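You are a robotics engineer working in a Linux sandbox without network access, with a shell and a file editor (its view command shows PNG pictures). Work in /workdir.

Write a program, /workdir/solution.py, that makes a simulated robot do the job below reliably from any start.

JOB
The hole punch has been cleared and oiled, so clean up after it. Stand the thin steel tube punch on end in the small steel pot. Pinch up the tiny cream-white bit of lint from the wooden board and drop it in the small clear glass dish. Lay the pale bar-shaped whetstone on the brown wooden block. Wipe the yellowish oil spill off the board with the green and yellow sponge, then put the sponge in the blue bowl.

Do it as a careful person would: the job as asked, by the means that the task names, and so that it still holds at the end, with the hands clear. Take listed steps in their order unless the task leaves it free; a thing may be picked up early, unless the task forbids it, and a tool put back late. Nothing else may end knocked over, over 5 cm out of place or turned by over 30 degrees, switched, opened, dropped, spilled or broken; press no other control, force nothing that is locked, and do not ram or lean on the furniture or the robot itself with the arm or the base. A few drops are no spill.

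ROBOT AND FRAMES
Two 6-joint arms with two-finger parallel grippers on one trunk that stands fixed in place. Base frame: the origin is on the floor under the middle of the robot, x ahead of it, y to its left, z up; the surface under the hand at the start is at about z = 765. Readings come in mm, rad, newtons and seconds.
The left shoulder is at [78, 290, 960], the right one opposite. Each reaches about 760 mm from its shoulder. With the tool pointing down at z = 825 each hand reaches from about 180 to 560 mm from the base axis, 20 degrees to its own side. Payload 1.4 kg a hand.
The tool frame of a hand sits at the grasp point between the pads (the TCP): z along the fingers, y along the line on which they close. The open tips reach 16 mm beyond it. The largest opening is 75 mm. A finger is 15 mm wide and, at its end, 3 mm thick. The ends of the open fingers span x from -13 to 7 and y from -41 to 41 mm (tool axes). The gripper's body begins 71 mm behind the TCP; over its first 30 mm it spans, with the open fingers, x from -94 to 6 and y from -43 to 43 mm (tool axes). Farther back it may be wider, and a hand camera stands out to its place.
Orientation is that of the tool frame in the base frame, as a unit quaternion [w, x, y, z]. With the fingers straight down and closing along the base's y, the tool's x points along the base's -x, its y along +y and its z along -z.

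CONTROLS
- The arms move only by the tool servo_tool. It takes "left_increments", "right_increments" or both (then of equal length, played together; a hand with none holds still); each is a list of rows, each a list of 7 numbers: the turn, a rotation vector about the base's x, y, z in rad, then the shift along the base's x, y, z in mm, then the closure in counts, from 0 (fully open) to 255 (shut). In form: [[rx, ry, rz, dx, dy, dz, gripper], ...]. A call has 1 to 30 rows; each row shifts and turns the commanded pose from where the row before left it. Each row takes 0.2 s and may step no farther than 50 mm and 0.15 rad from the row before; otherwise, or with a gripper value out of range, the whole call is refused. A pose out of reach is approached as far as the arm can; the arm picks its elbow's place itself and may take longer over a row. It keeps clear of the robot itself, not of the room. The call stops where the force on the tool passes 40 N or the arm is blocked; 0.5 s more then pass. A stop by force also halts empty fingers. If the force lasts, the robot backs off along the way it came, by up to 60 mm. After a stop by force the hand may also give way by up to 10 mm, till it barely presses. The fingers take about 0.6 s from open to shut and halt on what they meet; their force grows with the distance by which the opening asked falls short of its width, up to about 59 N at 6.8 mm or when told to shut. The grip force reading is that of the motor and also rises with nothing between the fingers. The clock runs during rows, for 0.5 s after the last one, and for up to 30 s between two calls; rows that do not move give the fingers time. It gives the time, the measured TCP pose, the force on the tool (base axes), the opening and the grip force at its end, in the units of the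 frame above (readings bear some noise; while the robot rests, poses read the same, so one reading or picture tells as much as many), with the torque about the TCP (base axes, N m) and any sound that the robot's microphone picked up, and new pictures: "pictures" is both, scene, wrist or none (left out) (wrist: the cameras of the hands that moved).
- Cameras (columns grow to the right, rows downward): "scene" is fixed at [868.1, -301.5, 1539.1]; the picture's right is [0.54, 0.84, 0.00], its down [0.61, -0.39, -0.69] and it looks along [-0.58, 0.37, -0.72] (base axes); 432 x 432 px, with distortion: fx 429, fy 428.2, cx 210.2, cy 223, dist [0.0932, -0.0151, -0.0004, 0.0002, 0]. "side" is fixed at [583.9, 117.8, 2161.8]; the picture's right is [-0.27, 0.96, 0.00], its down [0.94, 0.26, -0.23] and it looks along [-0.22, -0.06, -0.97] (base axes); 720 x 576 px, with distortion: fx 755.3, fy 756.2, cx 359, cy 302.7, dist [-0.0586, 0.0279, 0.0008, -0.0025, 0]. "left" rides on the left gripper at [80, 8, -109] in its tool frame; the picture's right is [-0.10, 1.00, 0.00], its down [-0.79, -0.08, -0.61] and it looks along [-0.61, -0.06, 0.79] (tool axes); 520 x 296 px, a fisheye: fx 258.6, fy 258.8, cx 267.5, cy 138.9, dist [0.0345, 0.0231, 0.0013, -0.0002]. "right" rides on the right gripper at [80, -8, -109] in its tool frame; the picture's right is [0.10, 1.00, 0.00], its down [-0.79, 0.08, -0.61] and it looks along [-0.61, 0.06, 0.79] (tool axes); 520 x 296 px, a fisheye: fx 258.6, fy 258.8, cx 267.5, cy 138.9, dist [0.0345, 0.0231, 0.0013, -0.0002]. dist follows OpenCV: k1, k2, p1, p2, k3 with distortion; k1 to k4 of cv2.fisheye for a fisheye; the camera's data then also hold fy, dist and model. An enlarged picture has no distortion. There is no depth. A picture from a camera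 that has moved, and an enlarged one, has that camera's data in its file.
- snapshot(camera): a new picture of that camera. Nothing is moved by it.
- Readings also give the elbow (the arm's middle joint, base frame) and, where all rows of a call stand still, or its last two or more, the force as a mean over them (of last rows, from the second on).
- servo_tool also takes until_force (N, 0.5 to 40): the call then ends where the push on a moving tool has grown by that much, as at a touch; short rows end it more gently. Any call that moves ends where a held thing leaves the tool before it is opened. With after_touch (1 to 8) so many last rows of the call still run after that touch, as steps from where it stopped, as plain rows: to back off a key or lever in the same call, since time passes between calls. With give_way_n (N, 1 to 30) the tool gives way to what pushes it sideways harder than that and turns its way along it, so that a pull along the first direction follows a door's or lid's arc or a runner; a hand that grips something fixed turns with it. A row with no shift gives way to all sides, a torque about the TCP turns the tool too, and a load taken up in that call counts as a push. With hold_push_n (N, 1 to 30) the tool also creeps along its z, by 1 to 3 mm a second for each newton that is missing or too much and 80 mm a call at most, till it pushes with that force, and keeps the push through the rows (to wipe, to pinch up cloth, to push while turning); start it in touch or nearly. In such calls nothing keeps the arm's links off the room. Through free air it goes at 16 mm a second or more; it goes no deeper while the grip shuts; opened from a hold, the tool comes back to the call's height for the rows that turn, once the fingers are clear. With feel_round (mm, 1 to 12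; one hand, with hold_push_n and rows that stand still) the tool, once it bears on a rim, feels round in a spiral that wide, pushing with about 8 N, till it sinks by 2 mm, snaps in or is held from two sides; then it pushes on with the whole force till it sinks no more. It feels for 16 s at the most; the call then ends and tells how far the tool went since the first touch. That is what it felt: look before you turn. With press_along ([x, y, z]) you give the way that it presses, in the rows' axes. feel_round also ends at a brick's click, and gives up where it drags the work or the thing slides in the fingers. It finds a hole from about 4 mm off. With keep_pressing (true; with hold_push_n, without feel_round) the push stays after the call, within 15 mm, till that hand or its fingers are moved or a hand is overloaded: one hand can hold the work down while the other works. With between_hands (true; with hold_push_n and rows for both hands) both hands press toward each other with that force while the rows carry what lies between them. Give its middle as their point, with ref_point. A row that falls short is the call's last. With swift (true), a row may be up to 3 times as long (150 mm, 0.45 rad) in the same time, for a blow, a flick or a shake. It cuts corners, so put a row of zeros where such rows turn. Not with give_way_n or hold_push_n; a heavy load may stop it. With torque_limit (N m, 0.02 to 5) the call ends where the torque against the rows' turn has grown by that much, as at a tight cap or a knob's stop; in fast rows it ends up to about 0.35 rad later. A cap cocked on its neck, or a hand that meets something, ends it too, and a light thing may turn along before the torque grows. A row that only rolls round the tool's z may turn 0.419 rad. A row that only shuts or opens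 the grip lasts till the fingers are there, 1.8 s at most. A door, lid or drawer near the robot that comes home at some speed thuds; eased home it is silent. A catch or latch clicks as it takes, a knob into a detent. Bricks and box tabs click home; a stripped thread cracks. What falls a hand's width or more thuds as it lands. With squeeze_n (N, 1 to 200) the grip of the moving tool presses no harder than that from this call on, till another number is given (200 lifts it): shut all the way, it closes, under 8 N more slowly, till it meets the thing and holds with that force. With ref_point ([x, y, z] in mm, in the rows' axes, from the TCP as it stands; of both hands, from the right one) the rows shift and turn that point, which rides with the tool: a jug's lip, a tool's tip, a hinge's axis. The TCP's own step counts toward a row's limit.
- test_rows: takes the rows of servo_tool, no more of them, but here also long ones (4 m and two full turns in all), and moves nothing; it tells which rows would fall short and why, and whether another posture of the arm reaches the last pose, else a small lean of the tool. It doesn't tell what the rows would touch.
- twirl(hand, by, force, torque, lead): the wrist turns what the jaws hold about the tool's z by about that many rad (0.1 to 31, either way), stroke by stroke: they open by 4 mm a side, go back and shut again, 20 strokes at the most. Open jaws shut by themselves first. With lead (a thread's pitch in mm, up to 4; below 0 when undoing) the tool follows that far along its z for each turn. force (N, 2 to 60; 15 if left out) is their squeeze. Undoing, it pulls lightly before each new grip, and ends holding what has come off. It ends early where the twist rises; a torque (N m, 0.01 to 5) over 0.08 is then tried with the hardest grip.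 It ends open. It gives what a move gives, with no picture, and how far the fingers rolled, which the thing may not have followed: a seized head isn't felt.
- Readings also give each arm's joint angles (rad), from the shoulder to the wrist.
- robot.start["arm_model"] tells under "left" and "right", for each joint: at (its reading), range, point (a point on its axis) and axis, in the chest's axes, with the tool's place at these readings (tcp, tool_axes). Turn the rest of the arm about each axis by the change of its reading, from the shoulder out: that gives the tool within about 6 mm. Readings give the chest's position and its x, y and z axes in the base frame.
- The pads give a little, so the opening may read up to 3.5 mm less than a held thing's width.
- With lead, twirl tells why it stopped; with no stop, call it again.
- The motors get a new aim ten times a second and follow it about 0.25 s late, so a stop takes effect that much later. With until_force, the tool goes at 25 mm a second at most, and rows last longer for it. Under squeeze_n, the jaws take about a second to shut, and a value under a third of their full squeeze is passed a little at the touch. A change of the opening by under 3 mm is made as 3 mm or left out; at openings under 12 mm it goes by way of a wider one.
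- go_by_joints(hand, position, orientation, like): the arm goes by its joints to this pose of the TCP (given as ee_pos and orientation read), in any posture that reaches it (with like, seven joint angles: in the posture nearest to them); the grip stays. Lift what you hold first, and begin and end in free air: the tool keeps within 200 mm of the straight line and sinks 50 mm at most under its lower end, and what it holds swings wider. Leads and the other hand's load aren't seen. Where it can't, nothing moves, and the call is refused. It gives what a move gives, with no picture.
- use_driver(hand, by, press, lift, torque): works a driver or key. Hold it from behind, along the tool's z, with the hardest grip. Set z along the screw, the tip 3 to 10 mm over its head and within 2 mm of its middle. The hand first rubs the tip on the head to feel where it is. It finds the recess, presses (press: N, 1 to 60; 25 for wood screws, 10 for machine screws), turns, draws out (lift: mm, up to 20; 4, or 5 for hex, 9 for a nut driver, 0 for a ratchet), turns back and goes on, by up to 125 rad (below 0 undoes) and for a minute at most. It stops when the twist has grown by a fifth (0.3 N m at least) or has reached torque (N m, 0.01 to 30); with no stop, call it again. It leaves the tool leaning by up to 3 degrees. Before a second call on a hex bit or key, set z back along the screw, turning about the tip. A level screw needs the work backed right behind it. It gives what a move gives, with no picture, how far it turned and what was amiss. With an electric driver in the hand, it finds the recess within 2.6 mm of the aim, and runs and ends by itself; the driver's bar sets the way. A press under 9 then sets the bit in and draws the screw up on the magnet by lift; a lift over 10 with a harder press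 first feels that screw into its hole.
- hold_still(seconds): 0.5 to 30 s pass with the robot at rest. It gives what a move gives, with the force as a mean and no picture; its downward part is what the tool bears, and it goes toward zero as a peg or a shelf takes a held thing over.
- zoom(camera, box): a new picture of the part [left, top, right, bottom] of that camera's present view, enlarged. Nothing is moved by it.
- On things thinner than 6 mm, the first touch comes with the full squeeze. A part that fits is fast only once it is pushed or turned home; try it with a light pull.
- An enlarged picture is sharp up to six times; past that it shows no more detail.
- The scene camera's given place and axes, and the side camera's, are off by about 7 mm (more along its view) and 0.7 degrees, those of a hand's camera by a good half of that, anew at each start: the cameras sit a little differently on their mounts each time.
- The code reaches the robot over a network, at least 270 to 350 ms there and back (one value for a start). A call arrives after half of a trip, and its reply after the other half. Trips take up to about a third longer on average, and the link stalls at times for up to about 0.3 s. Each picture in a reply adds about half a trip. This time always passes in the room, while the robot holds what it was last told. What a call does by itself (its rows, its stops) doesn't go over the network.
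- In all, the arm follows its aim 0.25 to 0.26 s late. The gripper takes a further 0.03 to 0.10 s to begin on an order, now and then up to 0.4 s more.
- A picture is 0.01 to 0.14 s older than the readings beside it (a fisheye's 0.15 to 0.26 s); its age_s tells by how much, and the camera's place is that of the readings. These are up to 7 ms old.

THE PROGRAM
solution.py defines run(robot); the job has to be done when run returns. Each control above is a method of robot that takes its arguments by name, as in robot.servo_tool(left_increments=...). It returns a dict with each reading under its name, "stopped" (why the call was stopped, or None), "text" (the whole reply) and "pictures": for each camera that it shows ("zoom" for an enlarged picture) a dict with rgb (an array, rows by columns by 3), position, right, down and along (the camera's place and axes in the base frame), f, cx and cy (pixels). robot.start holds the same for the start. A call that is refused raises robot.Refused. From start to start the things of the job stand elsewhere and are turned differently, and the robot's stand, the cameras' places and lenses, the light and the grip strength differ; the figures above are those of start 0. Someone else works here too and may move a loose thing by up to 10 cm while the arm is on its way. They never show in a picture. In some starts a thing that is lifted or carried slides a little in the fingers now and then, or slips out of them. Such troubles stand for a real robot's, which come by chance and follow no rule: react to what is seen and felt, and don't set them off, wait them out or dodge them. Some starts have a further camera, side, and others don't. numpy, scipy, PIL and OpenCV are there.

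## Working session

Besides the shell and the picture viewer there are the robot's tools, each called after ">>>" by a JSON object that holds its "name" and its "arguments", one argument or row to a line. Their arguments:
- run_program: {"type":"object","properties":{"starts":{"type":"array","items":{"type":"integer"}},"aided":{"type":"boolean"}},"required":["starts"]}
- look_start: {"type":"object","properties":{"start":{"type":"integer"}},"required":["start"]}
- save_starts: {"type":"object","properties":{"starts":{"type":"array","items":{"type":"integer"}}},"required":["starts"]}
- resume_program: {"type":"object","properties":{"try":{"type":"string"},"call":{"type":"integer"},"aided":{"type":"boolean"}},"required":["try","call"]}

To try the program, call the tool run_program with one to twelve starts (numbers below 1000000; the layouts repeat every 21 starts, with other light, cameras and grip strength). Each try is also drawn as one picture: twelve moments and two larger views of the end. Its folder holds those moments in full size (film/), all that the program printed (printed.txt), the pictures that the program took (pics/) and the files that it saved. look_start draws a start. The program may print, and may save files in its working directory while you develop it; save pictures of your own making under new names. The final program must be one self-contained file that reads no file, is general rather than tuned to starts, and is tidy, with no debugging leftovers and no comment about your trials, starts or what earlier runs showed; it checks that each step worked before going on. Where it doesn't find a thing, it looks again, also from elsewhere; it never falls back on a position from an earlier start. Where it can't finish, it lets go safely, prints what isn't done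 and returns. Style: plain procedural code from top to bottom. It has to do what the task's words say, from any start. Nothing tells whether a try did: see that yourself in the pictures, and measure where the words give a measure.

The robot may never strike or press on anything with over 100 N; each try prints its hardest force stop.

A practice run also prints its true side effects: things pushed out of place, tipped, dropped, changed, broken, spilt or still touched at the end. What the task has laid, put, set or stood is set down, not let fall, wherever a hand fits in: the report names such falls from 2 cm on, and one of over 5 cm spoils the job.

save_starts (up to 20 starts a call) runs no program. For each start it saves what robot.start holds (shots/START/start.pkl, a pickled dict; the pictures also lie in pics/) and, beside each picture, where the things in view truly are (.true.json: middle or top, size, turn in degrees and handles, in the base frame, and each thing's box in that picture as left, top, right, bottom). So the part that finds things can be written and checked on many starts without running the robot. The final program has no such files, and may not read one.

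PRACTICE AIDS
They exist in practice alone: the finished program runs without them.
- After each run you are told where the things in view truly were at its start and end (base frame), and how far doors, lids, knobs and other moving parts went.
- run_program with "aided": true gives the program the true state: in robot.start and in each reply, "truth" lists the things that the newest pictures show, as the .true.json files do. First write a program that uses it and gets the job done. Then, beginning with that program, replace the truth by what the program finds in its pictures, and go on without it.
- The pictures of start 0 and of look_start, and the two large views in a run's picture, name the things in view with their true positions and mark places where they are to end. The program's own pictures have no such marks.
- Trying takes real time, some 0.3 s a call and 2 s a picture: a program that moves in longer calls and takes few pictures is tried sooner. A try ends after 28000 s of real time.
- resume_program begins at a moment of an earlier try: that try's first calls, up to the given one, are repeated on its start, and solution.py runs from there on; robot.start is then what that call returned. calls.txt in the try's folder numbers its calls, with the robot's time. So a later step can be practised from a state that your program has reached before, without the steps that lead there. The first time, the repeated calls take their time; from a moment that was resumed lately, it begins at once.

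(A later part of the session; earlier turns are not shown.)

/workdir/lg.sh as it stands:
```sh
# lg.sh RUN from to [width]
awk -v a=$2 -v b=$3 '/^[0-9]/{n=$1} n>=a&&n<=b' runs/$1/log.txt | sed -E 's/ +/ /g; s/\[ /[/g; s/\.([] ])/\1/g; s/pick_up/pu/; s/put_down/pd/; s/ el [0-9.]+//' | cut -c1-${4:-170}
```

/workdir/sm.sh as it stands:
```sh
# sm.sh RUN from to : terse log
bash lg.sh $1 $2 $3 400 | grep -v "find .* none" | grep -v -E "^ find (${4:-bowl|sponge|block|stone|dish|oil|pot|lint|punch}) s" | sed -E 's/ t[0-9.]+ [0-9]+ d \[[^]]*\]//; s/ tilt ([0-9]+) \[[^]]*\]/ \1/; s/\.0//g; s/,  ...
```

>>> {"name": "run_program", "arguments": {
  "starts": [210,1243,2576,3909,4233,5571,6910,7244,8583,9912]
}}

```text
start 210: the program ran to its end; ended at 268 s after 130 calls; force stops 0; side effects: none; picture: runs/038_start210/film.png
truly, at the start (base frame, mm): fine hole punch middle [268.0, -240.0, 768.0], turned 64.0 degrees; tool pot middle [512.0, -213.0, 790.0], turned -179.0 degrees; glass dish middle [400.0, 13.0, 774.0], turned -90.0 degrees; whetstone middle [499.0, 130.0, 788.0], turned 0.0 degrees; burnishing block middle [466.0, -103.0, 776.0], turned 20.0 degrees; sponge middle [289.0, 298.0, 781.0]; water bowl middle [460.0, 305.0, 793.0], turned -153.0 degrees; looped strap middle [509.0, -283.0, 773.0], its own corners [[160.0, -205.0, 763.0], [385.0, -581.0, 791.0], [666.0, -328.0, 765.0], [667.0, -163.0, 766.0]], 96% lying open; cobbler's hammer middle [401.0, -398.0, 778.0], turned 46.0 degrees; oily skewer middle [620.0, -50.0, 766.0], turned -90.0 degrees
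truly, at the end (base frame, mm): fine hole punch middle [529.0, -210.0, 807.0], turned 4.0 degrees; tool pot middle [512.0, -213.0, 790.0], turned -179.0 degrees; bit of lint middle [405.0, 10.0, 773.0], turned -87.0 degrees; glass dish middle [400.0, 13.0, 774.0], turned -90.0 degrees; whetstone middle [466.0, -105.0, 809.0], turned -30.0 degrees; burnishing block middle [466.0, -103.0, 776.0], turned 20.0 degrees; sponge middle [461.0, 305.0, 800.0]; water bowl middle [460.0, 305.0, 793.0], turned -153.0 degrees; stitched belt middle [315.0, -470.0, 775.0], its own corners [[294.0, 16.0, 766.0], [250.0, -966.0, 770.0], [366.0, -743.0, 779.0], [329.0, -316.0, 766.0]], 100% lying open; belt blank middle [388.0, -565.0, 734.0], its own corners [[811.0, -564.0, 771.0], [173.0, -566.0, 758.0], [176.0, -485.0, 464.0], [812.0, -582.0, 772.0]], 100% lying open; belt blank middle [394.0, -557.0, 728.0], its own corners [[747.0, -530.0, 768.0], [147.0, -535.0, 436.0], [166.0, -583.0, 751.0], [836.0, -554.0, 770.0]], 100% lying open; belt blank middle [374.0, -607.0, 721.0], its own corners [[800.0, -584.0, 773.0], [140.0, -567.0, 418.0], [145.0, -618.0, 715.0], [370.0, -631.0, 779.0]], 100% lying open; belt blank middle [406.0, -559.0, 737.0], its own corners [[819.0, -537.0, 766.0], [195.0, -509.0, 505.0], [195.0, -527.0, 502.0], [579.0, -574.0, 767.0]], 100% lying open; belt blank middle [399.0, -584.0, 731.0], its own corners [[825.0, -572.0, 770.0], [176.0, -478.0, 482.0], [169.0, -577.0, 671.0], [708.0, -606.0, 767.0]], 100% lying open; belt blank middle [409.0, -522.0, 726.0], its own corners [[527.0, -489.0, 781.0], [361.0, -554.0, 797.0], [189.0, -479.0, 424.0], [861.0, -528.0, 764.0]], 100% lying open; belt blank middle [395.0, -591.0, 724.0], its own corners [[848.0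, -605.0, 771.0], [160.0, -516.0, 409.0], [153.0, -532.0, 406.0], [487.0, -618.0, 779.0]], 100% lying open
truly, parts that move: spark wheel turns from 0 (shut) to 360 (open) degrees: -0 at the start, -0 to -0 on the way, -0 at the end; gas lever slides from 0 (shut) to 3 (open) mm: -0 at the start, -0 to -0 on the way, -0 at the end
All done.

start 1243: the program ran to its end; ended at 283 s after 148 calls; force stops 0; side effects: none; picture: runs/038_start1243/film.png
truly, at the start (base frame, mm): fine hole punch middle [368.0, -240.0, 768.0], turned 64.0 degrees; tool pot middle [636.0, -212.0, 790.0], turned -137.0 degrees; glass dish middle [500.0, 13.0, 774.0], turned -90.0 degrees; whetstone middle [599.0, 130.0, 788.0], turned 0.0 degrees; burnishing block middle [666.0, -61.0, 776.0], turned -104.0 degrees; sponge middle [403.0, 272.0, 781.0]; water bowl middle [601.0, 286.0, 793.0], turned -26.0 degrees; cobbler's hammer middle [501.0, -398.0, 778.0], turned 47.0 degrees
truly, at the end (base frame, mm): fine hole punch middle [636.0, -224.0, 805.0], turned -93.0 degrees; tool pot middle [632.0, -210.0, 790.0], turned -132.0 degrees; bit of lint middle [505.0, 9.0, 773.0], turned -77.0 degrees; glass dish middle [500.0, 13.0, 774.0], turned -90.0 degrees; whetstone middle [666.0, -58.0, 809.0], turned -33.0 degrees; burnishing block middle [666.0, -61.0, 776.0], turned -104.0 degrees; sponge middle [601.0, 286.0, 802.0]; water bowl middle [601.0, 286.0, 793.0], turned -26.0 degrees; stitched belt middle [415.0, -470.0, 775.0], its own corners [[394.0, 16.0, 766.0], [350.0, -966.0, 770.0], [466.0, -743.0, 779.0], [430.0, -316.0, 766.0]], 100% lying open; belt blank middle [488.0, -565.0, 734.0], its own corners [[911.0, -563.0, 771.0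], [273.0, -566.0, 758.0], [276.0, -485.0, 464.0], [912.0, -581.0, 772.0]], 100% lying open; belt blank middle [474.0, -607.0, 721.0], its own corners [[900.0, -584.0, 773.0], [240.0, -567.0, 418.0], [245.0, -618.0, 715.0], [470.0, -631.0, 779.0]], 100% lying open; belt blank middle [494.0, -557.0, 728.0], its own corners [[848.0, -530.0, 768.0], [247.0, -535.0, 436.0], [266.0, -583.0, 751.0], [937.0, -554.0, 770.0]], 100% lying open; belt blank middle [451.0, -648.0, 716.0], its own corners [[719.0, -498.0, 785.0], [224.0, -608.0, 366.0], [632.0, -718.0, 777.0], [700.0, -707.0, 778.0]], 99% lying open; belt blank middle [498.0, -621.0, 730.0], its own corners [[915.0, -594.0, 772.0], [232.0, -584.0, 436.0], [230.0, -634.0, 670.0], [400.0, -658.0, 782.0]], 100% lying open; belt blank middle [495.0, -591.0, 724.0], its own corners [[949.0, -605.0, 771.0], [260.0, -516.0, 409.0], [253.0, -532.0, 406.0], [587.0, -618.0, 779.0]], 100% lying open; belt blank middle [500.0, -584.0, 731.0], its own corners [[926.0, -572.0, 770.0], [276.0, -478.0, 482.0], [269.0, -577.0, 671.0], [808.0, -606.0, 767.0]], 100% lying open
truly, parts that move: spark wheel turns from 0 (shut) to 360 (open) degrees: -0 at the start, -0 to -0 on the way, -0 at the end; gas lever slides from 0 (shut) to 3 (open) mm: -0 at the start, -0 to -0 on the way, -0 at the end
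All done.

start 2576: the program ran to its end; ended at 315 s after 177 calls; force stops 0; side effects: none; picture: runs/038_start2576/film.png
truly, at the start (base frame, mm): fine hole punch middle [318.0, -290.0, 768.0], turned 64.0 degrees; tool pot middle [513.0, -260.0, 790.0], turned -23.0 degrees; glass dish middle [450.0, -37.0, 774.0], turned -90.0 degrees; whetstone middle [549.0, 80.0, 788.0], turned 0.0 degrees; burnishing block middle [514.0, -146.0, 776.0], turned 26.0 degrees; sponge middle [305.0, 262.0, 781.0]; water bowl middle [482.0, 255.0, 793.0], turned 140.0 degrees; looped strap middle [559.0, -333.0, 773.0], its own corners [[210.0, -255.0, 763.0], [435.0, -631.0, 791.0], [716.0, -378.0, 765.0], [717.0, -213.0, 766.0]], 96% lying open; cobbler's hammer middle [451.0, -448.0, 778.0], turned 46.0 degrees; steel rule middle [534.0, 398.0, 762.0], turned 14.0 degrees; oily skewer middle [670.0, -100.0, 766.0], turned -90.0 degrees
truly, at the end (base frame, mm): fine hole punch middle [531.0, -261.0, 808.0], turned -6.0 degrees; tool pot middle [513.0, -260.0, 790.0], turned -23.0 degrees; bit of lint middle [458.0, -47.0, 773.0], turned -26.0 degrees; glass dish middle [450.0, -37.0, 774.0], turned -90.0 degrees; whetstone middle [508.0, -137.0, 809.0], turned 14.0 degrees; burnishing block middle [514.0, -146.0, 776.0], turned 26.0 degrees; sponge middle [483.0, 254.0, 800.0]; water bowl middle [482.0, 255.0, 793.0], turned 140.0 degrees; stitched belt middle [365.0, -520.0, 775.0], its own corners [[344.0, -34.0, 766.0], [300.0, -1016.0, 770.0], [416.0, -793.0, 779.0], [379.0, -366.0, 766.0]], 100% lying open; brown paper middle [370.0, 751.0, 769.0], its own corners [[298.0, 810.0, 774.0], [338.0, 676.0, 780.0], [428.0, 687.0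, 785.0], [413.0, 835.0, 774.0]], 100% lying open; belt blank middle [438.0, -615.0, 734.0], its own corners [[861.0, -614.0, 771.0], [223.0, -616.0, 758.0], [226.0, -535.0, 464.0], [862.0, -632.0, 772.0]], 100% lying open; belt blank middle [444.0, -607.0, 728.0], its own corners [[797.0, -580.0, 768.0], [197.0, -585.0, 436.0], [216.0, -633.0, 751.0], [886.0, -604.0, 770.0]], 100% lying open; cobbler's hammer middle [451.0, -448.0, 778.0], turned 46.0 degrees; belt blank middle [424.0, -657.0, 721.0], its own corners [[850.0, -634.0, 773.0], [190.0, -617.0, 418.0], [195.0, -668.0, 715.0], [420.0, -681.0, 779.0]], 100% lying open; belt blank middle [459.0, -572.0, 726.0], its own corners [[577.0, -539.0, 781.0], [411.0, -604.0, 797.0], [239.0, -529.0, 424.0], [911.0, -578.0, 764.0]], 100% lying open; belt blank middle [456.0, -609.0, 737.0], its own corners [[869.0, -587.0, 766.0], [245.0, -559.0, 505.0], [245.0, -577.0, 502.0], [629.0, -624.0, 767.0]], 100% lying open
truly, parts that move: spark wheel turns from 0 (shut) to 360 (open) degrees: -0 at the start, -0 to -0 on the way, -0 at the end; gas lever slides from 0 (shut) to 3 (open) mm: -0 at the start, -0 to -0 on the way, -0 at the end
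Setback with the lint: the lint left the fingers
All done.

start 3909: the program ran to its end; ended at 430 s after 229 calls; force stops 0; side effects: none; picture: runs/038_start3909/film.png
truly, at the start (base frame, mm): fine hole punch middle [318.0, -190.0, 768.0], turned 64.0 degrees; tool pot middle [461.0, -94.0, 790.0], turned -163.0 degrees; glass dish middle [450.0, 63.0, 774.0], turned -90.0 degrees; whetstone middle [549.0, 180.0, 788.0], turned 0.0 degrees; burnishing block middle [598.0, -47.0, 776.0], turned -161.0 degrees; sponge middle [366.0, 390.0, 781.0]; water bowl middle [546.0, 365.0, 793.0], turned -111.0 degrees; steel rule middle [534.0, 498.0, 762.0], turned 14.0 degrees; cobbler's hammer middle [451.0, -348.0, 778.0], turned 46.0 degrees; looped strap middle [559.0, -233.0, 773.0], its own corners [[210.0, -155.0, 763.0], [435.0, -531.0, 791.0], [716.0, -278.0, 765.0], [717.0, -113.0, 766.0]], 96% lying open
truly, at the end (base frame, mm): fine hole punch middle [475.0, -89.0, 806.0], turned 27.0 degrees; tool pot middle [461.0, -94.0, 790.0], turned -163.0 degrees; glass dish middle [449.0, 62.0, 774.0], turned -90.0 degrees; whetstone middle [600.0, -49.0, 809.0], turned -34.0 degrees; burnishing block middle [598.0, -47.0, 776.0], turned -161.0 degrees; sponge middle [547.0, 366.0, 800.0]; water bowl middle [546.0, 365.0, 793.0], turned -111.0 degrees; stitched belt middle [365.0, -420.0, 775.0], its own corners [[344.0, 66.0, 766.0], [300.0, -916.0, 770.0], [416.0, -693.0, 779.0], [379.0, -266.0, 766.0]], 100% lying open; belt blank middle [438.0, -515.0, 734.0], its own corners [[861.0, -514.0, 771.0], [223.0, -516.0, 758.0], [226.0, -435.0, 464.0], [862.0, -532.0, 772.0]], 100% lying open; belt blank middle [424.0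, -557.0, 721.0], its own corners [[850.0, -534.0, 773.0], [190.0, -517.0, 418.0], [195.0, -568.0, 715.0], [420.0, -581.0, 779.0]], 100% lying open; belt blank middle [401.0, -598.0, 716.0], its own corners [[669.0, -448.0, 785.0], [174.0, -558.0, 366.0], [582.0, -668.0, 777.0], [650.0, -658.0, 778.0]], 99% lying open; belt blank middle [444.0, -507.0, 728.0], its own corners [[797.0, -480.0, 768.0], [197.0, -485.0, 436.0], [216.0, -533.0, 751.0], [886.0, -504.0, 770.0]], 100% lying open; belt blank middle [448.0, -571.0, 730.0], its own corners [[865.0, -544.0, 772.0], [182.0, -534.0, 436.0], [180.0, -584.0, 670.0], [350.0, -608.0, 782.0]], 100% lying open; belt blank middle [450.0, -534.0, 731.0], its own corners [[876.0, -522.0, 770.0], [226.0, -428.0, 482.0], [219.0, -527.0, 671.0], [758.0, -556.0, 767.0]], 100% lying open; belt blank middle [437.0, -572.0, 720.0], its own corners [[870.0, -575.0, 769.0], [216.0, -452.0, 442.0], [295.0, -613.0, 772.0], [751.0, -607.0, 767.0]], 100% lying open; belt blank middle [445.0, -541.0, 724.0], its own corners [[898.0, -555.0, 771.0], [210.0, -466.0, 409.0], [203.0, -482.0, 406.0], [537.0, -568.0, 779.0]], 100% lying open
truly, parts that move: gas lever slides from 0 (shut) to 3 (open) mm: -0 at the start, -0 to -0 on the way, -0 at the end; spark wheel turns from 0 (shut) to 360 (open) degrees: -0 at the start, -0 to -0 on the way, -0 at the end
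Setback with the lint: the lint is not between the fingers
Setback with the lint: the lint seems to have been moved
Setback with the lint: the lint is not between the fingers
Setback with the lint: the lint is not between the fingers
All done.

start 4233: the program ran to its end; ended at 286 s after 131 calls; force stops 0; side effects: none; picture: runs/038_start4233/film.png
truly, at the start (base frame, mm): fine hole punch middle [368.0, -290.0, 768.0], turned 64.0 degrees; tool pot middle [605.0, -279.0, 790.0], turned 108.0 degrees; glass dish middle [500.0, -37.0, 774.0], turned -90.0 degrees; whetstone middle [599.0, 80.0, 788.0], turned 0.0 degrees; burnishing block middle [583.0, -142.0, 776.0], turned -92.0 degrees; sponge middle [356.0, 220.0, 781.0]; water bowl middle [561.0, 251.0, 793.0], turned -24.0 degrees
truly, at the end (base frame, mm): fine hole punch middle [623.0, -278.0, 808.0], turned -6.0 degrees; tool pot middle [605.0, -279.0, 790.0], turned 108.0 degrees; bit of lint middle [501.0, -37.0, 773.0], turned -83.0 degrees; glass dish middle [500.0, -37.0, 774.0], turned -90.0 degrees; whetstone middle [581.0, -135.0, 809.0], turned 16.0 degrees; burnishing block middle [583.0, -142.0, 776.0], turned -92.0 degrees; sponge middle [563.0, 251.0, 799.0]; water bowl middle [561.0, 251.0, 793.0], turned -24.0 degrees; stitched belt middle [415.0, -520.0, 775.0], its own corners [[394.0, -34.0, 766.0], [350.0, -1016.0, 770.0], [466.0, -793.0, 779.0], [429.0, -366.0, 766.0]], 100% lying open; belt blank middle [488.0, -615.0, 734.0], its own corners [[911.0, -614.0, 771.0], [273.0, -616.0, 758.0], [276.0, -535.0, 464.0], [912.0, -632.0, 772.0]], 100% lying open; belt blank middle [494.0, -607.0, 728.0], its own corners [[847.0, -580.0, 768.0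], [247.0, -585.0, 436.0], [266.0, -633.0, 751.0], [936.0, -604.0, 770.0]], 100% lying open; brown paper middle [420.0, 751.0, 769.0], its own corners [[348.0, 810.0, 774.0], [388.0, 676.0, 780.0], [478.0, 687.0, 785.0], [463.0, 835.0, 774.0]], 100% lying open; belt blank middle [474.0, -657.0, 721.0], its own corners [[900.0, -634.0, 773.0], [240.0, -617.0, 418.0], [245.0, -668.0, 715.0], [470.0, -681.0, 779.0]], 100% lying open; belt blank middle [451.0, -698.0, 716.0], its own corners [[718.0, -548.0, 785.0], [224.0, -658.0, 366.0], [632.0, -768.0, 777.0], [700.0, -758.0, 778.0]], 99% lying open; belt blank middle [499.0, -634.0, 731.0], its own corners [[925.0, -622.0, 770.0], [276.0, -528.0, 482.0], [269.0, -627.0, 671.0], [808.0, -656.0, 767.0]], 100% lying open; belt blank middle [506.0, -609.0, 737.0], its own corners [[919.0, -587.0, 766.0], [295.0, -559.0, 505.0], [295.0, -577.0, 502.0], [679.0, -624.0, 767.0]], 100% lying open
truly, parts that move: spark wheel turns from 0 (shut) to 360 (open) degrees: -0 at the start, -0 to -0 on the way, -0 at the end; gas lever slides from 0 (shut) to 3 (open) mm: -0 at the start, -0 to -0 on the way, -0 at the end
All done.

start 5571: the program ran to its end; ended at 284 s after 132 calls; force stops 0; side effects: none; picture: runs/038_start5571/film.png
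truly, at the start (base frame, mm): fine hole punch middle [268.0, -190.0, 768.0], turned 64.0 degrees; tool pot middle [417.0, -98.0, 790.0], turned 160.0 degrees; glass dish middle [400.0, 63.0, 774.0], turned -90.0 degrees; whetstone middle [499.0, 180.0, 788.0], turned 0.0 degrees; burnishing block middle [547.0, -2.0, 776.0], turned 88.0 degrees; sponge middle [319.0, 374.0, 781.0]; water bowl middle [515.0, 328.0, 793.0], turned 92.0 degrees; steel rule middle [484.0, 498.0, 762.0], turned 14.0 degrees; looped strap middle [509.0, -233.0, 773.0], its own corners [[160.0, -155.0, 763.0], [385.0, -531.0, 791.0], [666.0, -277.0, 765.0], [667.0, -113.0, 766.0]], 96% lying open; cobbler's hammer middle [401.0, -348.0, 778.0], turned 46.0 degrees; lighter middle [620.0, 350.0, 770.0], turned -90.0 degrees; leather scrap middle [640.0, 260.0, 766.0], turned -90.0 degrees; scrap of card middle [583.0, 484.0, 760.0], its own corners [[519.0, 490.0, 760.0], [524.0, 458.0, 760.0], [648.0, 477.0, 760.0], [643.0, 510.0, 760.0]], 100% lying open; pattern strip middle [536.0, 586.0, 761.0], its own corners [[742.0, 707.0, 761.0], [320.0, 488.0, 762.0], [378.0, 492.0, 762.0], [751.0, 690.0, 761.0]], 100% lying open; oily skewer middle [620.0, 0.0, 766.0], turned -90.0 degrees; stitched belt middle [315.0, -420.0, 775.0], its own corners [[294.0, 66.0, 766.0], [250.0, -916.0, 770.0], [366.0, -693.0, 779.0], [329.0, -266.0, 766.0]], 100% lying open
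truly, at the end (base frame, mm): fine hole punch middle [432.0, -88.0, 808.0], turned 27.0 degrees; tool pot middle [417.0, -98.0, 790.0], turned 160.0 degrees; bit of lint middle [403.0, 62.0, 773.0], turned -79.0 degrees; glass dish middle [400.0, 63.0, 774.0], turned -90.0 degrees; whetstone middle [545.0, -1.0, 809.0], turned -33.0 degrees; burnishing block middle [547.0, -2.0, 776.0], turned 88.0 degrees; sponge middle [516.0, 327.0, 799.0]; water bowl middle [515.0, 328.0, 793.0], turned 92.0 degrees; stitched belt middle [315.0, -420.0, 775.0], its own corners [[294.0, 66.0, 766.0], [250.0, -916.0, 770.0], [366.0, -693.0, 779.0], [329.0, -266.0, 766.0]], 100% lying open; cobbler's hammer middle [401.0, -348.0, 778.0], turned 46.0 degrees; belt blank middle [409.0, -472.0, 726.0], its own corners [[527.0, -439.0, 781.0], [361.0, -504.0, 797.0], [189.0, -429.0, 424.0], [861.0, -478.0, 764.0]], 100% lying open; looped strap middle [509.0, -233.0, 773.0], its own corners [[160.0, -155.0, 763.0], [385.0, -531.0, 791.0], [666.0, -278.0, 765.0], [667.0, -113.0, 766.0]], 96% lying open; belt blank middle [388.0, -515.0, 734.0], its own corners [[811.0, -514.0, 771.0], [173.0, -516.0, 758.0], [176.0, -435.0, 464.0], [812.0, -532.0, 772.0]], 100% lying open; belt blank middle [394.0, -507.0, 728.0], its own corners [[747.0, -480.0, 768.0], [147.0, -485.0, 436.0], [166.0, -533.0, 751.0], [836.0, -504.0, 770.0]], 100% lying open; belt blank middle [406.0, -509.0, 737.0], its own corners [[819.0, -487.0, 766.0], [195.0, -459.0, 505.0], [195.0, -477.0, 502.0], [579.0, -524.0, 767.0]], 100% lying open; belt blank middle [400.0, -512.0, 722.0], its own corners [[841.0, -507.0, 768.0], [184.0, -399.0, 433.0], [184.0, -416.0, 427.0], [842.0, -524.0, 762.0]], 100% lying open
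truly, parts that move: spark wheel turns from 0 (shut) to 360 (open) degrees: -0 at the start, -0 to -0 on the way, -0 at the end; gas lever slides from 0 (shut) to 3 (open) mm: -0 at the start, -0 to -0 on the way, -0 at the end
All done.

start 6910: the program ran to its end; ended at 316 s after 147 calls; force stops 0; side effects: none; picture: runs/038_start6910/film.png
truly, at the start (base frame, mm): fine hole punch middle [318.0, -190.0, 768.0], turned 64.0 degrees; tool pot middle [548.0, -146.0, 793.0], turned 143.0 degrees; glass dish middle [450.0, 63.0, 774.0], turned -90.0 degrees; whetstone middle [549.0, 180.0, 788.0], turned 0.0 degrees; burnishing block middle [610.0, 2.0, 776.0], turned 80.0 degrees; sponge middle [316.0, 381.0, 781.0]; water bowl middle [498.0, 316.0, 793.0], turned -7.0 degrees; cobbler's hammer middle [451.0, -348.0, 778.0], turned 46.0 degrees; looped strap middle [557.0, -236.0, 773.0], its own corners [[205.0, -161.0, 762.0], [435.0, -531.0, 791.0], [718.0, -282.0, 765.0], [710.0, -125.0, 766.0]], 93% lying open; steel rule middle [534.0, 498.0, 762.0], turned 14.0 degrees; lighter middle [670.0, 350.0, 770.0], turned -90.0 degrees; leather scrap middle [690.0, 260.0, 766.0], turned -90.0 degrees
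truly, at the end (base frame, mm): fine hole punch middle [546.0, -160.0, 806.0], turned -136.0 degrees; tool pot middle [551.0, -144.0, 793.0], turned 146.0 degrees; bit of lint middle [455.0, 66.0, 773.0], turned -44.0 degrees; glass dish middle [450.0, 63.0, 774.0], turned -90.0 degrees; whetstone middle [613.0, 2.0, 809.0], turned -30.0 degrees; burnishing block middle [610.0, 2.0, 776.0], turned 80.0 degrees; sponge middle [498.0, 315.0, 800.0]; water bowl middle [498.0, 316.0, 793.0], turned -7.0 degrees; stitched belt middle [365.0, -420.0, 775.0], its own corners [[344.0, 66.0, 766.0], [300.0, -916.0, 770.0], [416.0, -693.0, 779.0], [379.0, -266.0, 766.0]], 100% lying open; belt blank middle [401.0, -598.0, 716.0], its own corners [[669.0, -448.0, 785.0], [174.0, -558.0, 366.0], [582.0, -668.0, 777.0], [650.0, -658.0, 778.0]], 99% lying open; belt blank middle [424.0, -557.0, 721.0], its own corners [[850.0, -534.0, 773.0], [190.0, -517.0, 418.0], [195.0, -568.0, 715.0], [420.0, -581.0, 779.0]], 100% lying open; belt blank middle [438.0, -515.0, 734.0], its own corners [[861.0, -514.0, 771.0], [223.0, -516.0, 758.0], [226.0, -435.0, 464.0], [862.0, -532.0, 772.0]], 100% lying open; belt blank middle [444.0, -507.0, 728.0], its own corners [[797.0, -480.0, 768.0], [197.0, -485.0, 436.0], [216.0, -533.0, 751.0], [886.0, -504.0, 770.0]], 100% lying open; belt blank middle [448.0, -571.0, 730.0], its own corners [[865.0, -544.0, 772.0], [182.0, -534.0, 436.0], [180.0, -584.0, 670.0], [350.0, -608.0, 782.0]], 100% lying open; belt blank middle [437.0, -572.0, 720.0], its own corners [[870.0, -575.0, 769.0], [216.0, -452.0, 442.0], [295.0, -613.0, 772.0], [751.0, -607.0, 767.0]], 100% lying open; belt blank middle [450.0, -534.0, 731.0], its own corners [[876.0, -522.0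, 770.0], [226.0, -428.0, 482.0], [219.0, -527.0, 671.0], [758.0, -556.0, 767.0]], 100% lying open
truly, parts that move: gas lever slides from 0 (shut) to 3 (open) mm: -0 at the start, -0 to -0 on the way, -0 at the end; spark wheel turns from 0 (shut) to 360 (open) degrees: -0 at the start, -0 to -0 on the way, -0 at the end
Setback with the lint: the lint is not between the fingers
All done.

start 7244: the program ran to its end; ended at 266 s after 137 calls; force stops 0; side effects: none; picture: runs/038_start7244/film.png
truly, at the start (base frame, mm): fine hole punch middle [318.0, -190.0, 768.0], turned 64.0 degrees; tool pot middle [561.0, -149.0, 794.0], turned -24.0 degrees; glass dish middle [450.0, 63.0, 774.0], turned -90.0 degrees; whetstone middle [549.0, 180.0, 788.0], turned 0.0 degrees; burnishing block middle [597.0, -6.0, 776.0], turned 9.0 degrees; sponge middle [380.0, 343.0, 781.0]; water bowl middle [547.0, 305.0, 793.0], turned 4.0 degrees; cobbler's hammer middle [451.0, -348.0, 778.0], turned 46.0 degrees; looped strap middle [558.0, -238.0, 774.0], its own corners [[207.0, -161.0, 762.0], [435.0, -531.0, 791.0], [717.0, -281.0, 765.0], [713.0, -127.0, 765.0]], 92% lying open; steel rule middle [534.0, 498.0, 762.0], turned 14.0 degrees; lighter middle [670.0, 350.0, 770.0], turned -90.0 degrees; leather scrap middle [690.0, 260.0, 766.0], turned -90.0 degrees
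truly, at the end (base frame, mm): fine hole punch middle [580.0, -153.0, 810.0], turned -4.0 degrees; tool pot middle [562.0, -149.0, 793.0], turned -23.0 degrees; bit of lint middle [453.0, 64.0, 773.0], turned -71.0 degrees; glass dish middle [449.0, 64.0, 774.0], turned -89.0 degrees; whetstone middle [597.0, 1.0, 809.0], turned -31.0 degrees; burnishing block middle [597.0, -6.0, 776.0], turned 9.0 degrees; sponge middle [547.0, 304.0, 801.0]; water bowl middle [547.0, 305.0, 793.0], turned 4.0 degrees; stitched belt middle [365.0, -420.0, 775.0], its own corners [[344.0, 66.0, 766.0], [300.0, -916.0, 770.0], [416.0, -693.0, 779.0], [379.0, -266.0, 766.0]], 100% lying open; belt blank middle [401.0, -598.0, 716.0], its own corners [[669.0, -448.0, 785.0], [174.0, -558.0, 366.0], [582.0, -668.0, 777.0], [650.0, -658.0, 778.0]], 99% lying open; belt blank middle [424.0, -557.0, 721.0], its own corners [[850.0, -534.0, 773.0], [190.0, -517.0, 418.0], [195.0, -568.0, 715.0], [420.0, -581.0, 779.0]], 100% lying open; belt blank middle [438.0, -515.0, 734.0], its own corners [[861.0, -514.0, 771.0], [223.0, -516.0, 758.0], [226.0, -435.0, 464.0], [862.0, -532.0, 772.0]], 100% lying open; belt blank middle [448.0, -571.0, 730.0], its own corners [[865.0, -544.0, 772.0], [182.0, -534.0, 436.0], [180.0, -584.0, 670.0], [350.0, -608.0, 782.0]], 100% lying open; belt blank middle [444.0, -507.0, 728.0], its own corners [[797.0, -480.0, 768.0], [197.0, -485.0, 436.0], [216.0, -533.0, 751.0], [886.0, -504.0, 770.0]], 100% lying open; belt blank middle [437.0, -572.0, 720.0], its own corners [[870.0, -575.0, 769.0], [216.0, -452.0, 442.0], [295.0, -613.0, 772.0], [751.0, -607.0, 767.0]], 100% lying open; belt blank middle [435.0, -598.0, 721.0], its own corners [[861.0, -589.0,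 770.0], [194.0, -517.0, 441.0], [193.0, -534.0, 436.0], [775.0, -630.0, 766.0]], 100% lying open
All done.

start 8583: the program ran to its end; ended at 258 s after 122 calls; force stops 0; side effects: none; picture: runs/038_start8583/film.png
truly, at the start (base frame, mm): fine hole punch middle [368.0, -190.0, 768.0], turned 64.0 degrees; tool pot middle [514.0, -166.0, 790.0], turned -131.0 degrees; glass dish middle [500.0, 63.0, 774.0], turned -90.0 degrees; whetstone middle [599.0, 180.0, 788.0], turned 0.0 degrees; burnishing block middle [645.0, -24.0, 776.0], turned -111.0 degrees; sponge middle [423.0, 372.0, 781.0]; water bowl middle [608.0, 382.0, 793.0], turned 180.0 degrees; cobbler's hammer middle [501.0, -348.0, 778.0], turned 46.0 degrees; steel rule middle [584.0, 498.0, 762.0], turned 14.0 degrees; looped strap middle [609.0, -233.0, 773.0], its own corners [[260.0, -155.0, 763.0], [485.0, -531.0, 791.0], [766.0, -278.0, 765.0], [767.0, -113.0, 766.0]], 96% lying open
truly, at the end (base frame, mm): fine hole punch middle [532.0, -162.0, 808.0], turned 22.0 degrees; tool pot middle [514.0, -166.0, 790.0], turned -131.0 degrees; glass dish middle [500.0, 63.0, 774.0], turned -90.0 degrees; whetstone middle [642.0, -27.0, 809.0], turned -10.0 degrees; burnishing block middle [645.0, -24.0, 776.0], turned -111.0 degrees; sponge middle [610.0, 382.0, 797.0]; water bowl middle [608.0, 382.0, 793.0], turned 180.0 degrees; stitched belt middle [415.0, -420.0, 775.0], its own corners [[394.0, 66.0, 766.0], [350.0, -916.0, 770.0], [466.0, -693.0, 779.0], [429.0, -266.0, 766.0]], 100% lying open; belt blank middle [451.0, -598.0, 716.0], its own corners [[719.0, -448.0, 785.0], [224.0, -558.0, 366.0], [632.0, -668.0, 777.0], [700.0, -658.0, 778.0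]], 99% lying open; belt blank middle [474.0, -557.0, 721.0], its own corners [[900.0, -534.0, 773.0], [240.0, -517.0, 418.0], [245.0, -568.0, 715.0], [470.0, -581.0, 779.0]], 100% lying open; belt blank middle [488.0, -515.0, 734.0], its own corners [[911.0, -514.0, 771.0], [273.0, -516.0, 758.0], [276.0, -435.0, 464.0], [912.0, -532.0, 772.0]], 100% lying open; belt blank middle [498.0, -571.0, 730.0], its own corners [[915.0, -544.0, 772.0], [232.0, -534.0, 436.0], [230.0, -584.0, 670.0], [400.0, -608.0, 782.0]], 100% lying open; belt blank middle [487.0, -572.0, 720.0], its own corners [[920.0, -575.0, 769.0], [266.0, -452.0, 442.0], [345.0, -613.0, 772.0], [801.0, -607.0, 767.0]], 100% lying open; belt blank middle [485.0, -598.0, 721.0], its own corners [[911.0, -589.0, 770.0], [244.0, -517.0, 441.0], [243.0, -534.0, 436.0], [825.0, -630.0, 766.0]], 100% lying open; belt blank middle [494.0, -507.0, 728.0], its own corners [[847.0, -480.0, 768.0], [247.0, -485.0, 436.0], [266.0, -533.0, 751.0], [936.0, -504.0, 770.0]], 100% lying open; belt blank middle [474.0, -633.0, 708.0], its own corners [[810.0, -610.0, 778.0], [220.0, -622.0, 349.0], [219.0, -640.0, 349.0], [931.0, -639.0, 774.0]], 100% lying open
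truly, parts that move: spark wheel turns from 0 (shut) to 360 (open) degrees: -0 at the start, -0 to -0 on the way, -0 at the end; gas lever slides from 0 (shut) to 3 (open) mm: -0 at the start, -0 to -0 on the way, -0 at the end
All done.

start 9912: the program ran to its end; ended at 837 s after 364 calls; force stops 0; side effects: lint on the floor; picture: runs/038_start9912/film.png
truly, at the start (base frame, mm): fine hole punch middle [268.0, -240.0, 768.0], turned 64.0 degrees; tool pot middle [512.0, -213.0, 790.0], turned -179.0 degrees; glass dish middle [400.0, 13.0, 774.0], turned -90.0 degrees; whetstone middle [499.0, 130.0, 788.0], turned 0.0 degrees; burnishing block middle [466.0, -103.0, 776.0], turned 20.0 degrees; sponge middle [289.0, 298.0, 781.0]; water bowl middle [460.0, 305.0, 793.0], turned -153.0 degrees; looped strap middle [509.0, -283.0, 773.0], its own corners [[160.0, -205.0, 763.0], [385.0, -581.0, 791.0], [666.0, -328.0, 765.0], [667.0, -163.0, 766.0]], 96% lying open; cobbler's hammer middle [401.0, -398.0, 778.0], turned 46.0 degrees; steel rule middle [484.0, 448.0, 762.0], turned 14.0 degrees; lighter middle [620.0, 300.0, 770.0], turned -90.0 degrees; leather scrap middle [640.0, 210.0, 766.0], turned -90.0 degrees; oily skewer middle [620.0, -50.0, 766.0], turned -90.0 degrees
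truly, at the end (base frame, mm): fine hole punch middle [529.0, -209.0, 808.0], turned 10.0 degrees; tool pot middle [512.0, -213.0, 790.0], turned -179.0 degrees; glass dish middle [400.0, 13.0, 774.0], turned -90.0 degrees; whetstone middle [467.0, -104.0, 809.0], turned -10.0 degrees; burnishing block middle [466.0, -103.0, 776.0], turned 20.0 degrees; sponge middle [460.0, 304.0, 800.0]; water bowl middle [460.0, 305.0, 793.0], turned -153.0 degrees; stitched belt middle [315.0, -470.0, 775.0], its own corners [[294.0, 16.0, 766.0], [250.0, -966.0, 770.0], [366.0, -743.0, 779.0], [329.0, -316.0, 766.0]], 100% lying open; belt blank middle [388.0, -565.0, 734.0], its own corners [[811.0, -564.0, 771.0], [173.0, -566.0, 758.0], [176.0, -485.0, 464.0], [812.0, -582.0, 772.0]], 100% lying open; belt blank middle [394.0, -557.0, 728.0], its own corners [[747.0, -530.0, 768.0], [147.0, -535.0, 436.0], [166.0, -583.0, 751.0], [836.0, -554.0, 770.0]], 100% lying open; belt blank middle [374.0, -607.0, 721.0], its own corners [[800.0, -584.0, 773.0], [140.0, -567.0, 418.0], [145.0, -618.0, 715.0], [370.0, -631.0, 779.0]], 100% lying open; belt blank middle [399.0, -584.0, 731.0], its own corners [[825.0, -572.0, 770.0], [176.0, -478.0, 482.0], [169.0, -577.0, 671.0], [708.0, -606.0, 767.0]], 100% lying open; belt blank middle [406.0, -559.0, 737.0], its own corners [[819.0, -537.0, 766.0], [195.0, -509.0, 505.0], [195.0, -527.0, 502.0], [579.0, -574.0, 767.0]], 100% lying open; belt blank middle [398.0, -621.0, 730.0], its own corners [[815.0, -594.0, 772.0], [132.0, -584.0, 436.0], [130.0, -634.0, 670.0], [300.0, -658.0, 782.0]], 100% lying open; belt blank middle [351.0, -648.0, 716.0], its own corners [[619.0, -498.0, 785.0], [124.0, -608.0, 366.0], [532.0, -718.0, 777.0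], [600.0, -708.0, 778.0]], 99% lying open; belt blank middle [395.0, -591.0, 724.0], its own corners [[848.0, -605.0, 771.0], [160.0, -516.0, 409.0], [153.0, -532.0, 406.0], [487.0, -618.0, 779.0]], 100% lying open
truly, parts that move: gas lever slides from 0 (shut) to 3 (open) mm: -0 at the start, -0 to -0 on the way, -0 at the end; spark wheel turns from 0 (shut) to 360 (open) degrees: -0 at the start, -0 to -0 on the way, -0 at the end
Setback with the lint: the lint is not between the fingers
Setback with the lint: the lint is not between the fingers
Setback with the lint: the lint seems to have been moved
Setback with the lint: the lint is not between the fingers
Setback with the lint: the lint is not between the fingers
Setback with the lint: the lint is not between the fingers
Setback with the lint: the lint is not between the fingers
Setback with the lint: the lint is not between the fingers
Not done: the lint is not at the dish
```

```bash
cd /workdir; cat core.py shim.py > solution.py
```

```text
(no output)
```

>>> {"name": "run_program", "arguments": {
  "starts": [9912,3909,6910],
  "aided": true
}}

```text
start 9912: the program ran to its end; ended at 319 s after 147 calls; force stops 0; side effects: none; picture: runs/039_start9912/film.png
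truly, at the start (base frame, mm): fine hole punch middle [268.0, -240.0, 768.0], turned 64.0 degrees; tool pot middle [512.0, -213.0, 790.0], turned -179.0 degrees; glass dish middle [400.0, 13.0, 774.0], turned -90.0 degrees; whetstone middle [499.0, 130.0, 788.0], turned 0.0 degrees; burnishing block middle [466.0, -103.0, 776.0], turned 20.0 degrees; sponge middle [289.0, 298.0, 781.0]; water bowl middle [460.0, 305.0, 793.0], turned -153.0 degrees; looped strap middle [509.0, -283.0, 773.0], its own corners [[160.0, -205.0, 763.0], [385.0, -581.0, 791.0], [666.0, -328.0, 765.0], [667.0, -163.0, 766.0]], 96% lying open; cobbler's hammer middle [401.0, -398.0, 778.0], turned 46.0 degrees; steel rule middle [484.0, 448.0, 762.0], turned 14.0 degrees; lighter middle [620.0, 300.0, 770.0], turned -90.0 degrees; leather scrap middle [640.0, 210.0, 766.0], turned -90.0 degrees; oily skewer middle [620.0, -50.0, 766.0], turned -90.0 degrees
truly, at the end (base frame, mm): fine hole punch middle [529.0, -209.0, 808.0], turned 15.0 degrees; tool pot middle [512.0, -213.0, 790.0], turned -179.0 degrees; bit of lint middle [402.0, 13.0, 773.0], turned -84.0 degrees; glass dish middle [400.0, 13.0, 774.0], turned -90.0 degrees; whetstone middle [471.0, -105.0, 809.0], turned -9.0 degrees; burnishing block middle [466.0, -103.0, 776.0], turned 20.0 degrees; sponge middle [460.0, 305.0, 802.0]; water bowl middle [460.0, 305.0, 793.0], turned -153.0 degrees; stitched belt middle [315.0, -470.0, 775.0], its own corners [[294.0, 16.0, 766.0], [250.0, -966.0, 770.0], [366.0, -743.0, 779.0], [329.0, -316.0, 766.0]], 100% lying open; belt blank middle [388.0, -565.0, 734.0], its own corners [[811.0, -564.0, 771.0], [173.0, -566.0, 758.0], [176.0, -485.0, 464.0], [812.0, -582.0, 772.0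]], 100% lying open; belt blank middle [394.0, -557.0, 728.0], its own corners [[747.0, -530.0, 768.0], [147.0, -535.0, 436.0], [166.0, -583.0, 751.0], [836.0, -554.0, 770.0]], 100% lying open; belt blank middle [374.0, -607.0, 721.0], its own corners [[800.0, -584.0, 773.0], [140.0, -567.0, 418.0], [145.0, -618.0, 715.0], [370.0, -631.0, 779.0]], 100% lying open; belt blank middle [399.0, -584.0, 731.0], its own corners [[825.0, -572.0, 770.0], [176.0, -478.0, 482.0], [169.0, -577.0, 671.0], [708.0, -606.0, 767.0]], 100% lying open; belt blank middle [406.0, -559.0, 737.0], its own corners [[819.0, -537.0, 766.0], [195.0, -509.0, 505.0], [195.0, -527.0, 502.0], [579.0, -574.0, 767.0]], 100% lying open; belt blank middle [398.0, -621.0, 730.0], its own corners [[815.0, -594.0, 772.0], [132.0, -584.0, 436.0], [130.0, -634.0, 670.0], [300.0, -658.0, 782.0]], 100% lying open; belt blank middle [351.0, -648.0, 716.0], its own corners [[619.0, -498.0, 785.0], [124.0, -608.0, 366.0], [532.0, -718.0, 777.0], [600.0, -708.0, 778.0]], 99% lying open
truly, parts that move: gas lever slides from 0 (shut) to 3 (open) mm: -0 at the start, -0 to -0 on the way, -0 at the end; spark wheel turns from 0 (shut) to 360 (open) degrees: -0 at the start, -0 to -0 on the way, -0 at the end
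Setback with the lint: the lint is not between the fingers
All done.

start 3909: the program ran to its end; ended at 357 s after 186 calls; force stops 0; side effects: none; picture: runs/039_start3909/film.png
truly, at the start (base frame, mm): fine hole punch middle [318.0, -190.0, 768.0], turned 64.0 degrees; tool pot middle [461.0, -94.0, 790.0], turned -163.0 degrees; glass dish middle [450.0, 63.0, 774.0], turned -90.0 degrees; whetstone middle [549.0, 180.0, 788.0], turned 0.0 degrees; burnishing block middle [598.0, -47.0, 776.0], turned -161.0 degrees; sponge middle [366.0, 390.0, 781.0]; water bowl middle [546.0, 365.0, 793.0], turned -111.0 degrees; steel rule middle [534.0, 498.0, 762.0], turned 14.0 degrees; cobbler's hammer middle [451.0, -348.0, 778.0], turned 46.0 degrees; looped strap middle [559.0, -233.0, 773.0], its own corners [[210.0, -155.0, 763.0], [435.0, -531.0, 791.0], [716.0, -278.0, 765.0], [717.0, -113.0, 766.0]], 96% lying open
truly, at the end (base frame, mm): fine hole punch middle [477.0, -90.0, 807.0], turned 14.0 degrees; tool pot middle [461.0, -94.0, 790.0], turned -163.0 degrees; glass dish middle [447.0, 60.0, 774.0], turned -90.0 degrees; whetstone middle [605.0, -52.0, 809.0], turned -35.0 degrees; burnishing block middle [598.0, -47.0, 776.0], turned -161.0 degrees; sponge middle [546.0, 366.0, 801.0]; water bowl middle [546.0, 365.0, 793.0], turned -111.0 degrees; stitched belt middle [365.0, -420.0, 775.0], its own corners [[344.0, 66.0, 766.0], [300.0, -916.0, 770.0], [416.0, -693.0, 779.0], [379.0, -266.0, 766.0]], 100% lying open; belt blank middle [438.0, -515.0, 734.0], its own corners [[861.0, -514.0, 771.0], [223.0, -516.0, 758.0], [226.0, -435.0, 464.0], [862.0, -532.0, 772.0]], 100% lying open; belt blank middle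 [424.0, -557.0, 721.0], its own corners [[850.0, -534.0, 773.0], [190.0, -517.0, 418.0], [195.0, -568.0, 715.0], [420.0, -581.0, 779.0]], 100% lying open; belt blank middle [401.0, -598.0, 716.0], its own corners [[669.0, -448.0, 785.0], [174.0, -558.0, 366.0], [582.0, -668.0, 777.0], [650.0, -658.0, 778.0]], 99% lying open; belt blank middle [444.0, -507.0, 728.0], its own corners [[797.0, -480.0, 768.0], [197.0, -485.0, 436.0], [216.0, -533.0, 751.0], [886.0, -504.0, 770.0]], 100% lying open; belt blank middle [448.0, -571.0, 730.0], its own corners [[865.0, -544.0, 772.0], [182.0, -534.0, 436.0], [180.0, -584.0, 670.0], [350.0, -608.0, 782.0]], 100% lying open; belt blank middle [450.0, -534.0, 731.0], its own corners [[876.0, -522.0, 770.0], [226.0, -428.0, 482.0], [219.0, -527.0, 671.0], [758.0, -556.0, 767.0]], 100% lying open; belt blank middle [437.0, -572.0, 720.0], its own corners [[870.0, -575.0, 769.0], [216.0, -452.0, 442.0], [295.0, -613.0, 772.0], [751.0, -607.0, 767.0]], 100% lying open; belt blank middle [445.0, -541.0, 724.0], its own corners [[898.0, -555.0, 771.0], [210.0, -466.0, 409.0], [203.0, -482.0, 406.0], [537.0, -568.0, 779.0]], 100% lying open
truly, parts that move: gas lever slides from 0 (shut) to 3 (open) mm: -0 at the start, -0 to -0 on the way, -0 at the end; spark wheel turns from 0 (shut) to 360 (open) degrees: -0 at the start, -0 to -0 on the way, -0 at the end
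Setback with the lint: the lint is not between the fingers
Setback with the lint: the lint seems to have been moved
All done.

start 6910: the program ran to its end; ended at 299 s after 138 calls; force stops 0; side effects: none; picture: runs/039_start6910/film.png
truly, at the start (base frame, mm): fine hole punch middle [318.0, -190.0, 768.0], turned 64.0 degrees; tool pot middle [548.0, -146.0, 793.0], turned 143.0 degrees; glass dish middle [450.0, 63.0, 774.0], turned -90.0 degrees; whetstone middle [549.0, 180.0, 788.0], turned 0.0 degrees; burnishing block middle [610.0, 2.0, 776.0], turned 80.0 degrees; sponge middle [316.0, 381.0, 781.0]; water bowl middle [498.0, 316.0, 793.0], turned -7.0 degrees; cobbler's hammer middle [451.0, -348.0, 778.0], turned 46.0 degrees; looped strap middle [557.0, -236.0, 773.0], its own corners [[205.0, -161.0, 762.0], [435.0, -531.0, 791.0], [718.0, -282.0, 765.0], [710.0, -125.0, 766.0]], 93% lying open; steel rule middle [534.0, 498.0, 762.0], turned 14.0 degrees; lighter middle [670.0, 350.0, 770.0], turned -90.0 degrees; leather scrap middle [690.0, 260.0, 766.0], turned -90.0 degrees
truly, at the end (base frame, mm): fine hole punch middle [566.0, -153.0, 809.0], turned -19.0 degrees; tool pot middle [551.0, -145.0, 793.0], turned 145.0 degrees; bit of lint middle [456.0, 64.0, 773.0], turned -57.0 degrees; glass dish middle [450.0, 63.0, 774.0], turned -90.0 degrees; whetstone middle [614.0, 0.0, 809.0], turned -30.0 degrees; burnishing block middle [610.0, 2.0, 776.0], turned 80.0 degrees; sponge middle [498.0, 315.0, 801.0]; water bowl middle [498.0, 316.0, 793.0], turned -7.0 degrees; stitched belt middle [365.0, -420.0, 775.0], its own corners [[344.0, 66.0, 766.0], [300.0, -916.0, 770.0], [416.0, -693.0, 779.0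], [379.0, -266.0, 766.0]], 100% lying open; belt blank middle [401.0, -598.0, 716.0], its own corners [[669.0, -448.0, 785.0], [174.0, -558.0, 366.0], [582.0, -668.0, 777.0], [650.0, -658.0, 778.0]], 99% lying open; belt blank middle [424.0, -557.0, 721.0], its own corners [[850.0, -534.0, 773.0], [190.0, -517.0, 418.0], [195.0, -568.0, 715.0], [420.0, -581.0, 779.0]], 100% lying open; belt blank middle [438.0, -515.0, 734.0], its own corners [[861.0, -514.0, 771.0], [223.0, -516.0, 758.0], [226.0, -435.0, 464.0], [862.0, -532.0, 772.0]], 100% lying open; belt blank middle [444.0, -507.0, 728.0], its own corners [[797.0, -480.0, 768.0], [197.0, -485.0, 436.0], [216.0, -533.0, 751.0], [886.0, -504.0, 770.0]], 100% lying open; belt blank middle [448.0, -571.0, 730.0], its own corners [[865.0, -544.0, 772.0], [182.0, -534.0, 436.0], [180.0, -584.0, 670.0], [350.0, -608.0, 782.0]], 100% lying open; belt blank middle [437.0, -572.0, 720.0], its own corners [[870.0, -575.0, 769.0], [216.0, -452.0, 442.0], [295.0, -613.0, 772.0], [751.0, -607.0, 767.0]], 100% lying open; belt blank middle [450.0, -534.0, 731.0], its own corners [[876.0, -522.0, 770.0], [226.0, -428.0, 482.0], [219.0, -527.0, 671.0], [758.0, -556.0, 767.0]], 100% lying open
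truly, parts that move: gas lever slides from 0 (shut) to 3 (open) mm: -0 at the start, -0 to -0 on the way, -0 at the end; spark wheel turns from 0 (shut) to 360 (open) degrees: -0 at the start, -0 to -0 on the way, -0 at the end
Setback with the lint: the lint is not between the fingers
All done.
```

```bash
cd /workdir; for r in 9912 3909 6910; do echo == $r; n=$(grep -B1 -m1 " recover done" runs/039_start$r/log.txt | head -1 | cut -d' ' -f1); grep -m1 "TRUE.*lint" runs/039_start$r/log.txt | cut -c1-60; bash sm.sh 039_start$r $((n-11)) $((n)) "bowl|sponge|block|stone|dish|oil|pot|punch"; done
```

```text
== 9912
   TRUE 5 lint [260.0, 50.0, 767.0] yaw -90.0 tilt 6 [764.0,
36 pu/travel l p [261 40 875] [-40 2 0] F [-1 1 1] w 75 | to [258 66 871] err [3 -2 3] 0.7
 register [2.3 1.3 -0.9] [0.5 -0.3 0 ]
 find lint w [257 67 768] 0 s0.83
38 pu l p [255 40 823] [-40 2 -1] F [0 -1 2] w 75 | to [257 67 821] err [0 -1 1] 0.3
 register [1.4 -0.1 -0.7] [0.2 -0.2 0.4]
 find lint w [256.2 67.5 768 ] 0 s0.80
40 pu/lower l p [253 42 805] [-40 1 -0] F [1 0 0] w 27 | to [256 68 803] err [0 0 -1] 0.2
41 pu/lower l p [253 41 793] [-40 1 -0] F [2 -1 2] w 27 | to [256 68 791] err [-0 0 -0] 0.2
42 pu/touch_down l p [253 40 782] [-41 2 -1] F [0 1 4] w 27 | to [256 68 777] err [0 -1 3] 0.1
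43 pu/touch_down l p [253 40 782] [-41 2 -1] F [4 -3 5] w 27 
44 pu/grip l p [253 40 782] [-41 2 -1] F [1 -1 6] w 24.2 
45 recover/let_go/grip l p [251 38 782] [-41 2 -1] F [1 -2 6] w 39.2 
46 recover/let_go l p [251 41 839] [-41 1 -1] F [1 -1 2] w 39.2 | to [255 65 845] err [-1 2 -9] 0.3
 recover done
== 3909
   TRUE 6 lint [310.0, 100.0, 767.0] yaw -90.0 tilt 6 [764.0
42 pu/travel l p [310 90 869] [-44 2 0] F [-1 2 -0] w 75 | to [308 90 871] err [2 -2 1] 0.9
 register [-0.4 -2.6 -2.5] [1.1 0.1 0.3]
 find lint w [307 89.5 768 ] 0 s0.84
44 pu l p [308 92 823] [-45 2 -1] F [-1 -1 2] w 75 | to [307 90 821] err [1 -2 3] 0.6
 register [-0.8 0.3 0 ] [-0.2 -0.3 -0.3]
 find lint w [307.5 90 768 ] 0 s0.84
46 pu/lower l p [308 95 801] [-45 2 -1] F [1 0 2] w 27.4 | to [308 90 803] err [-1 1 -1] 0.4
47 pu/lower l p [310 94 790] [-45 2 -1] F [1 -2 1] w 27.4 | to [308 90 791] err [1 0 -0] 0.1
48 pu/touch_down l p [310 95 781] [-45 2 -1] F [3 -3 5] w 27.4 | to [308 90 777] err [0 0 5] 0.1
49 pu/touch_down l p [309 94 781] [-45 2 -1] F [2 -1 9] w 27.4 
50 pu/grip l p [309 93 781] [-45 2 -1] F [1 -0 8] w 24.9 
51 recover/let_go/grip l p [308 94 782] [-45 2 -1] F [0 0 1] w 40.5 
52 recover/let_go l p [306 95 836] [-45 2 -1] F [2 -1 1] w 40.5 | to [307 89 848] err [-2 2 -11] 0.2
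 recover done
== 6910
   TRUE 5 lint [310.0, 100.0, 767.0] yaw -90.0 tilt 6 [764.0
36 pu/travel l p [310 101 869] [-46 -1 -2] F [-1 1 -0] w 75 | to [302 102 871] err [2 -1 1] 0.6
 register [-2.1 0.4 -3.6] [0.3 -0.3 0.1]
 find lint w [300.8 102 768 ] 0 s0.86
38 pu l p [309 102 823] [-47 -1 -2] F [0 -1 2] w 75 | to [301 102 821] err [-1 -1 2] 0.4
 register [-0.1 -0.2 -0.3] [0.2 0.1 -0.3]
 find lint w [301.2 102.5 768 ] 0 s0.79
40 pu/lower l p [310 103 804] [-47 -1 -2] F [-1 -0 2] w 27 | to [301 102 803] err [0 -1 0] 0.4
41 pu/lower l p [310 103 791] [-47 -1 -2] F [0 -1 2] w 27 | to [301 102 791] err [1 -1 -0] 0.3
42 pu/touch_down l p [310 104 781] [-47 -1 -2] F [3 -2 4] w 27 | to [301 102 777] err [0 0 4] 0.1
43 pu/touch_down l p [310 104 781] [-47 -1 -2] F [-1 0 7] w 27 
44 pu/grip l p [311 105 781] [-46 -1 -2] F [-1 0 8] w 12.4 
45 recover/let_go/grip l p [308 101 781] [-46 -1 -3] F [-1 -1 6] w 27.2 
46 recover/let_go l p [308 105 836] [-46 -2 -3] F [-1 1 2] w 27.4 | to [300 101 845] err [0 4 -10] 0.6
 recover done
```

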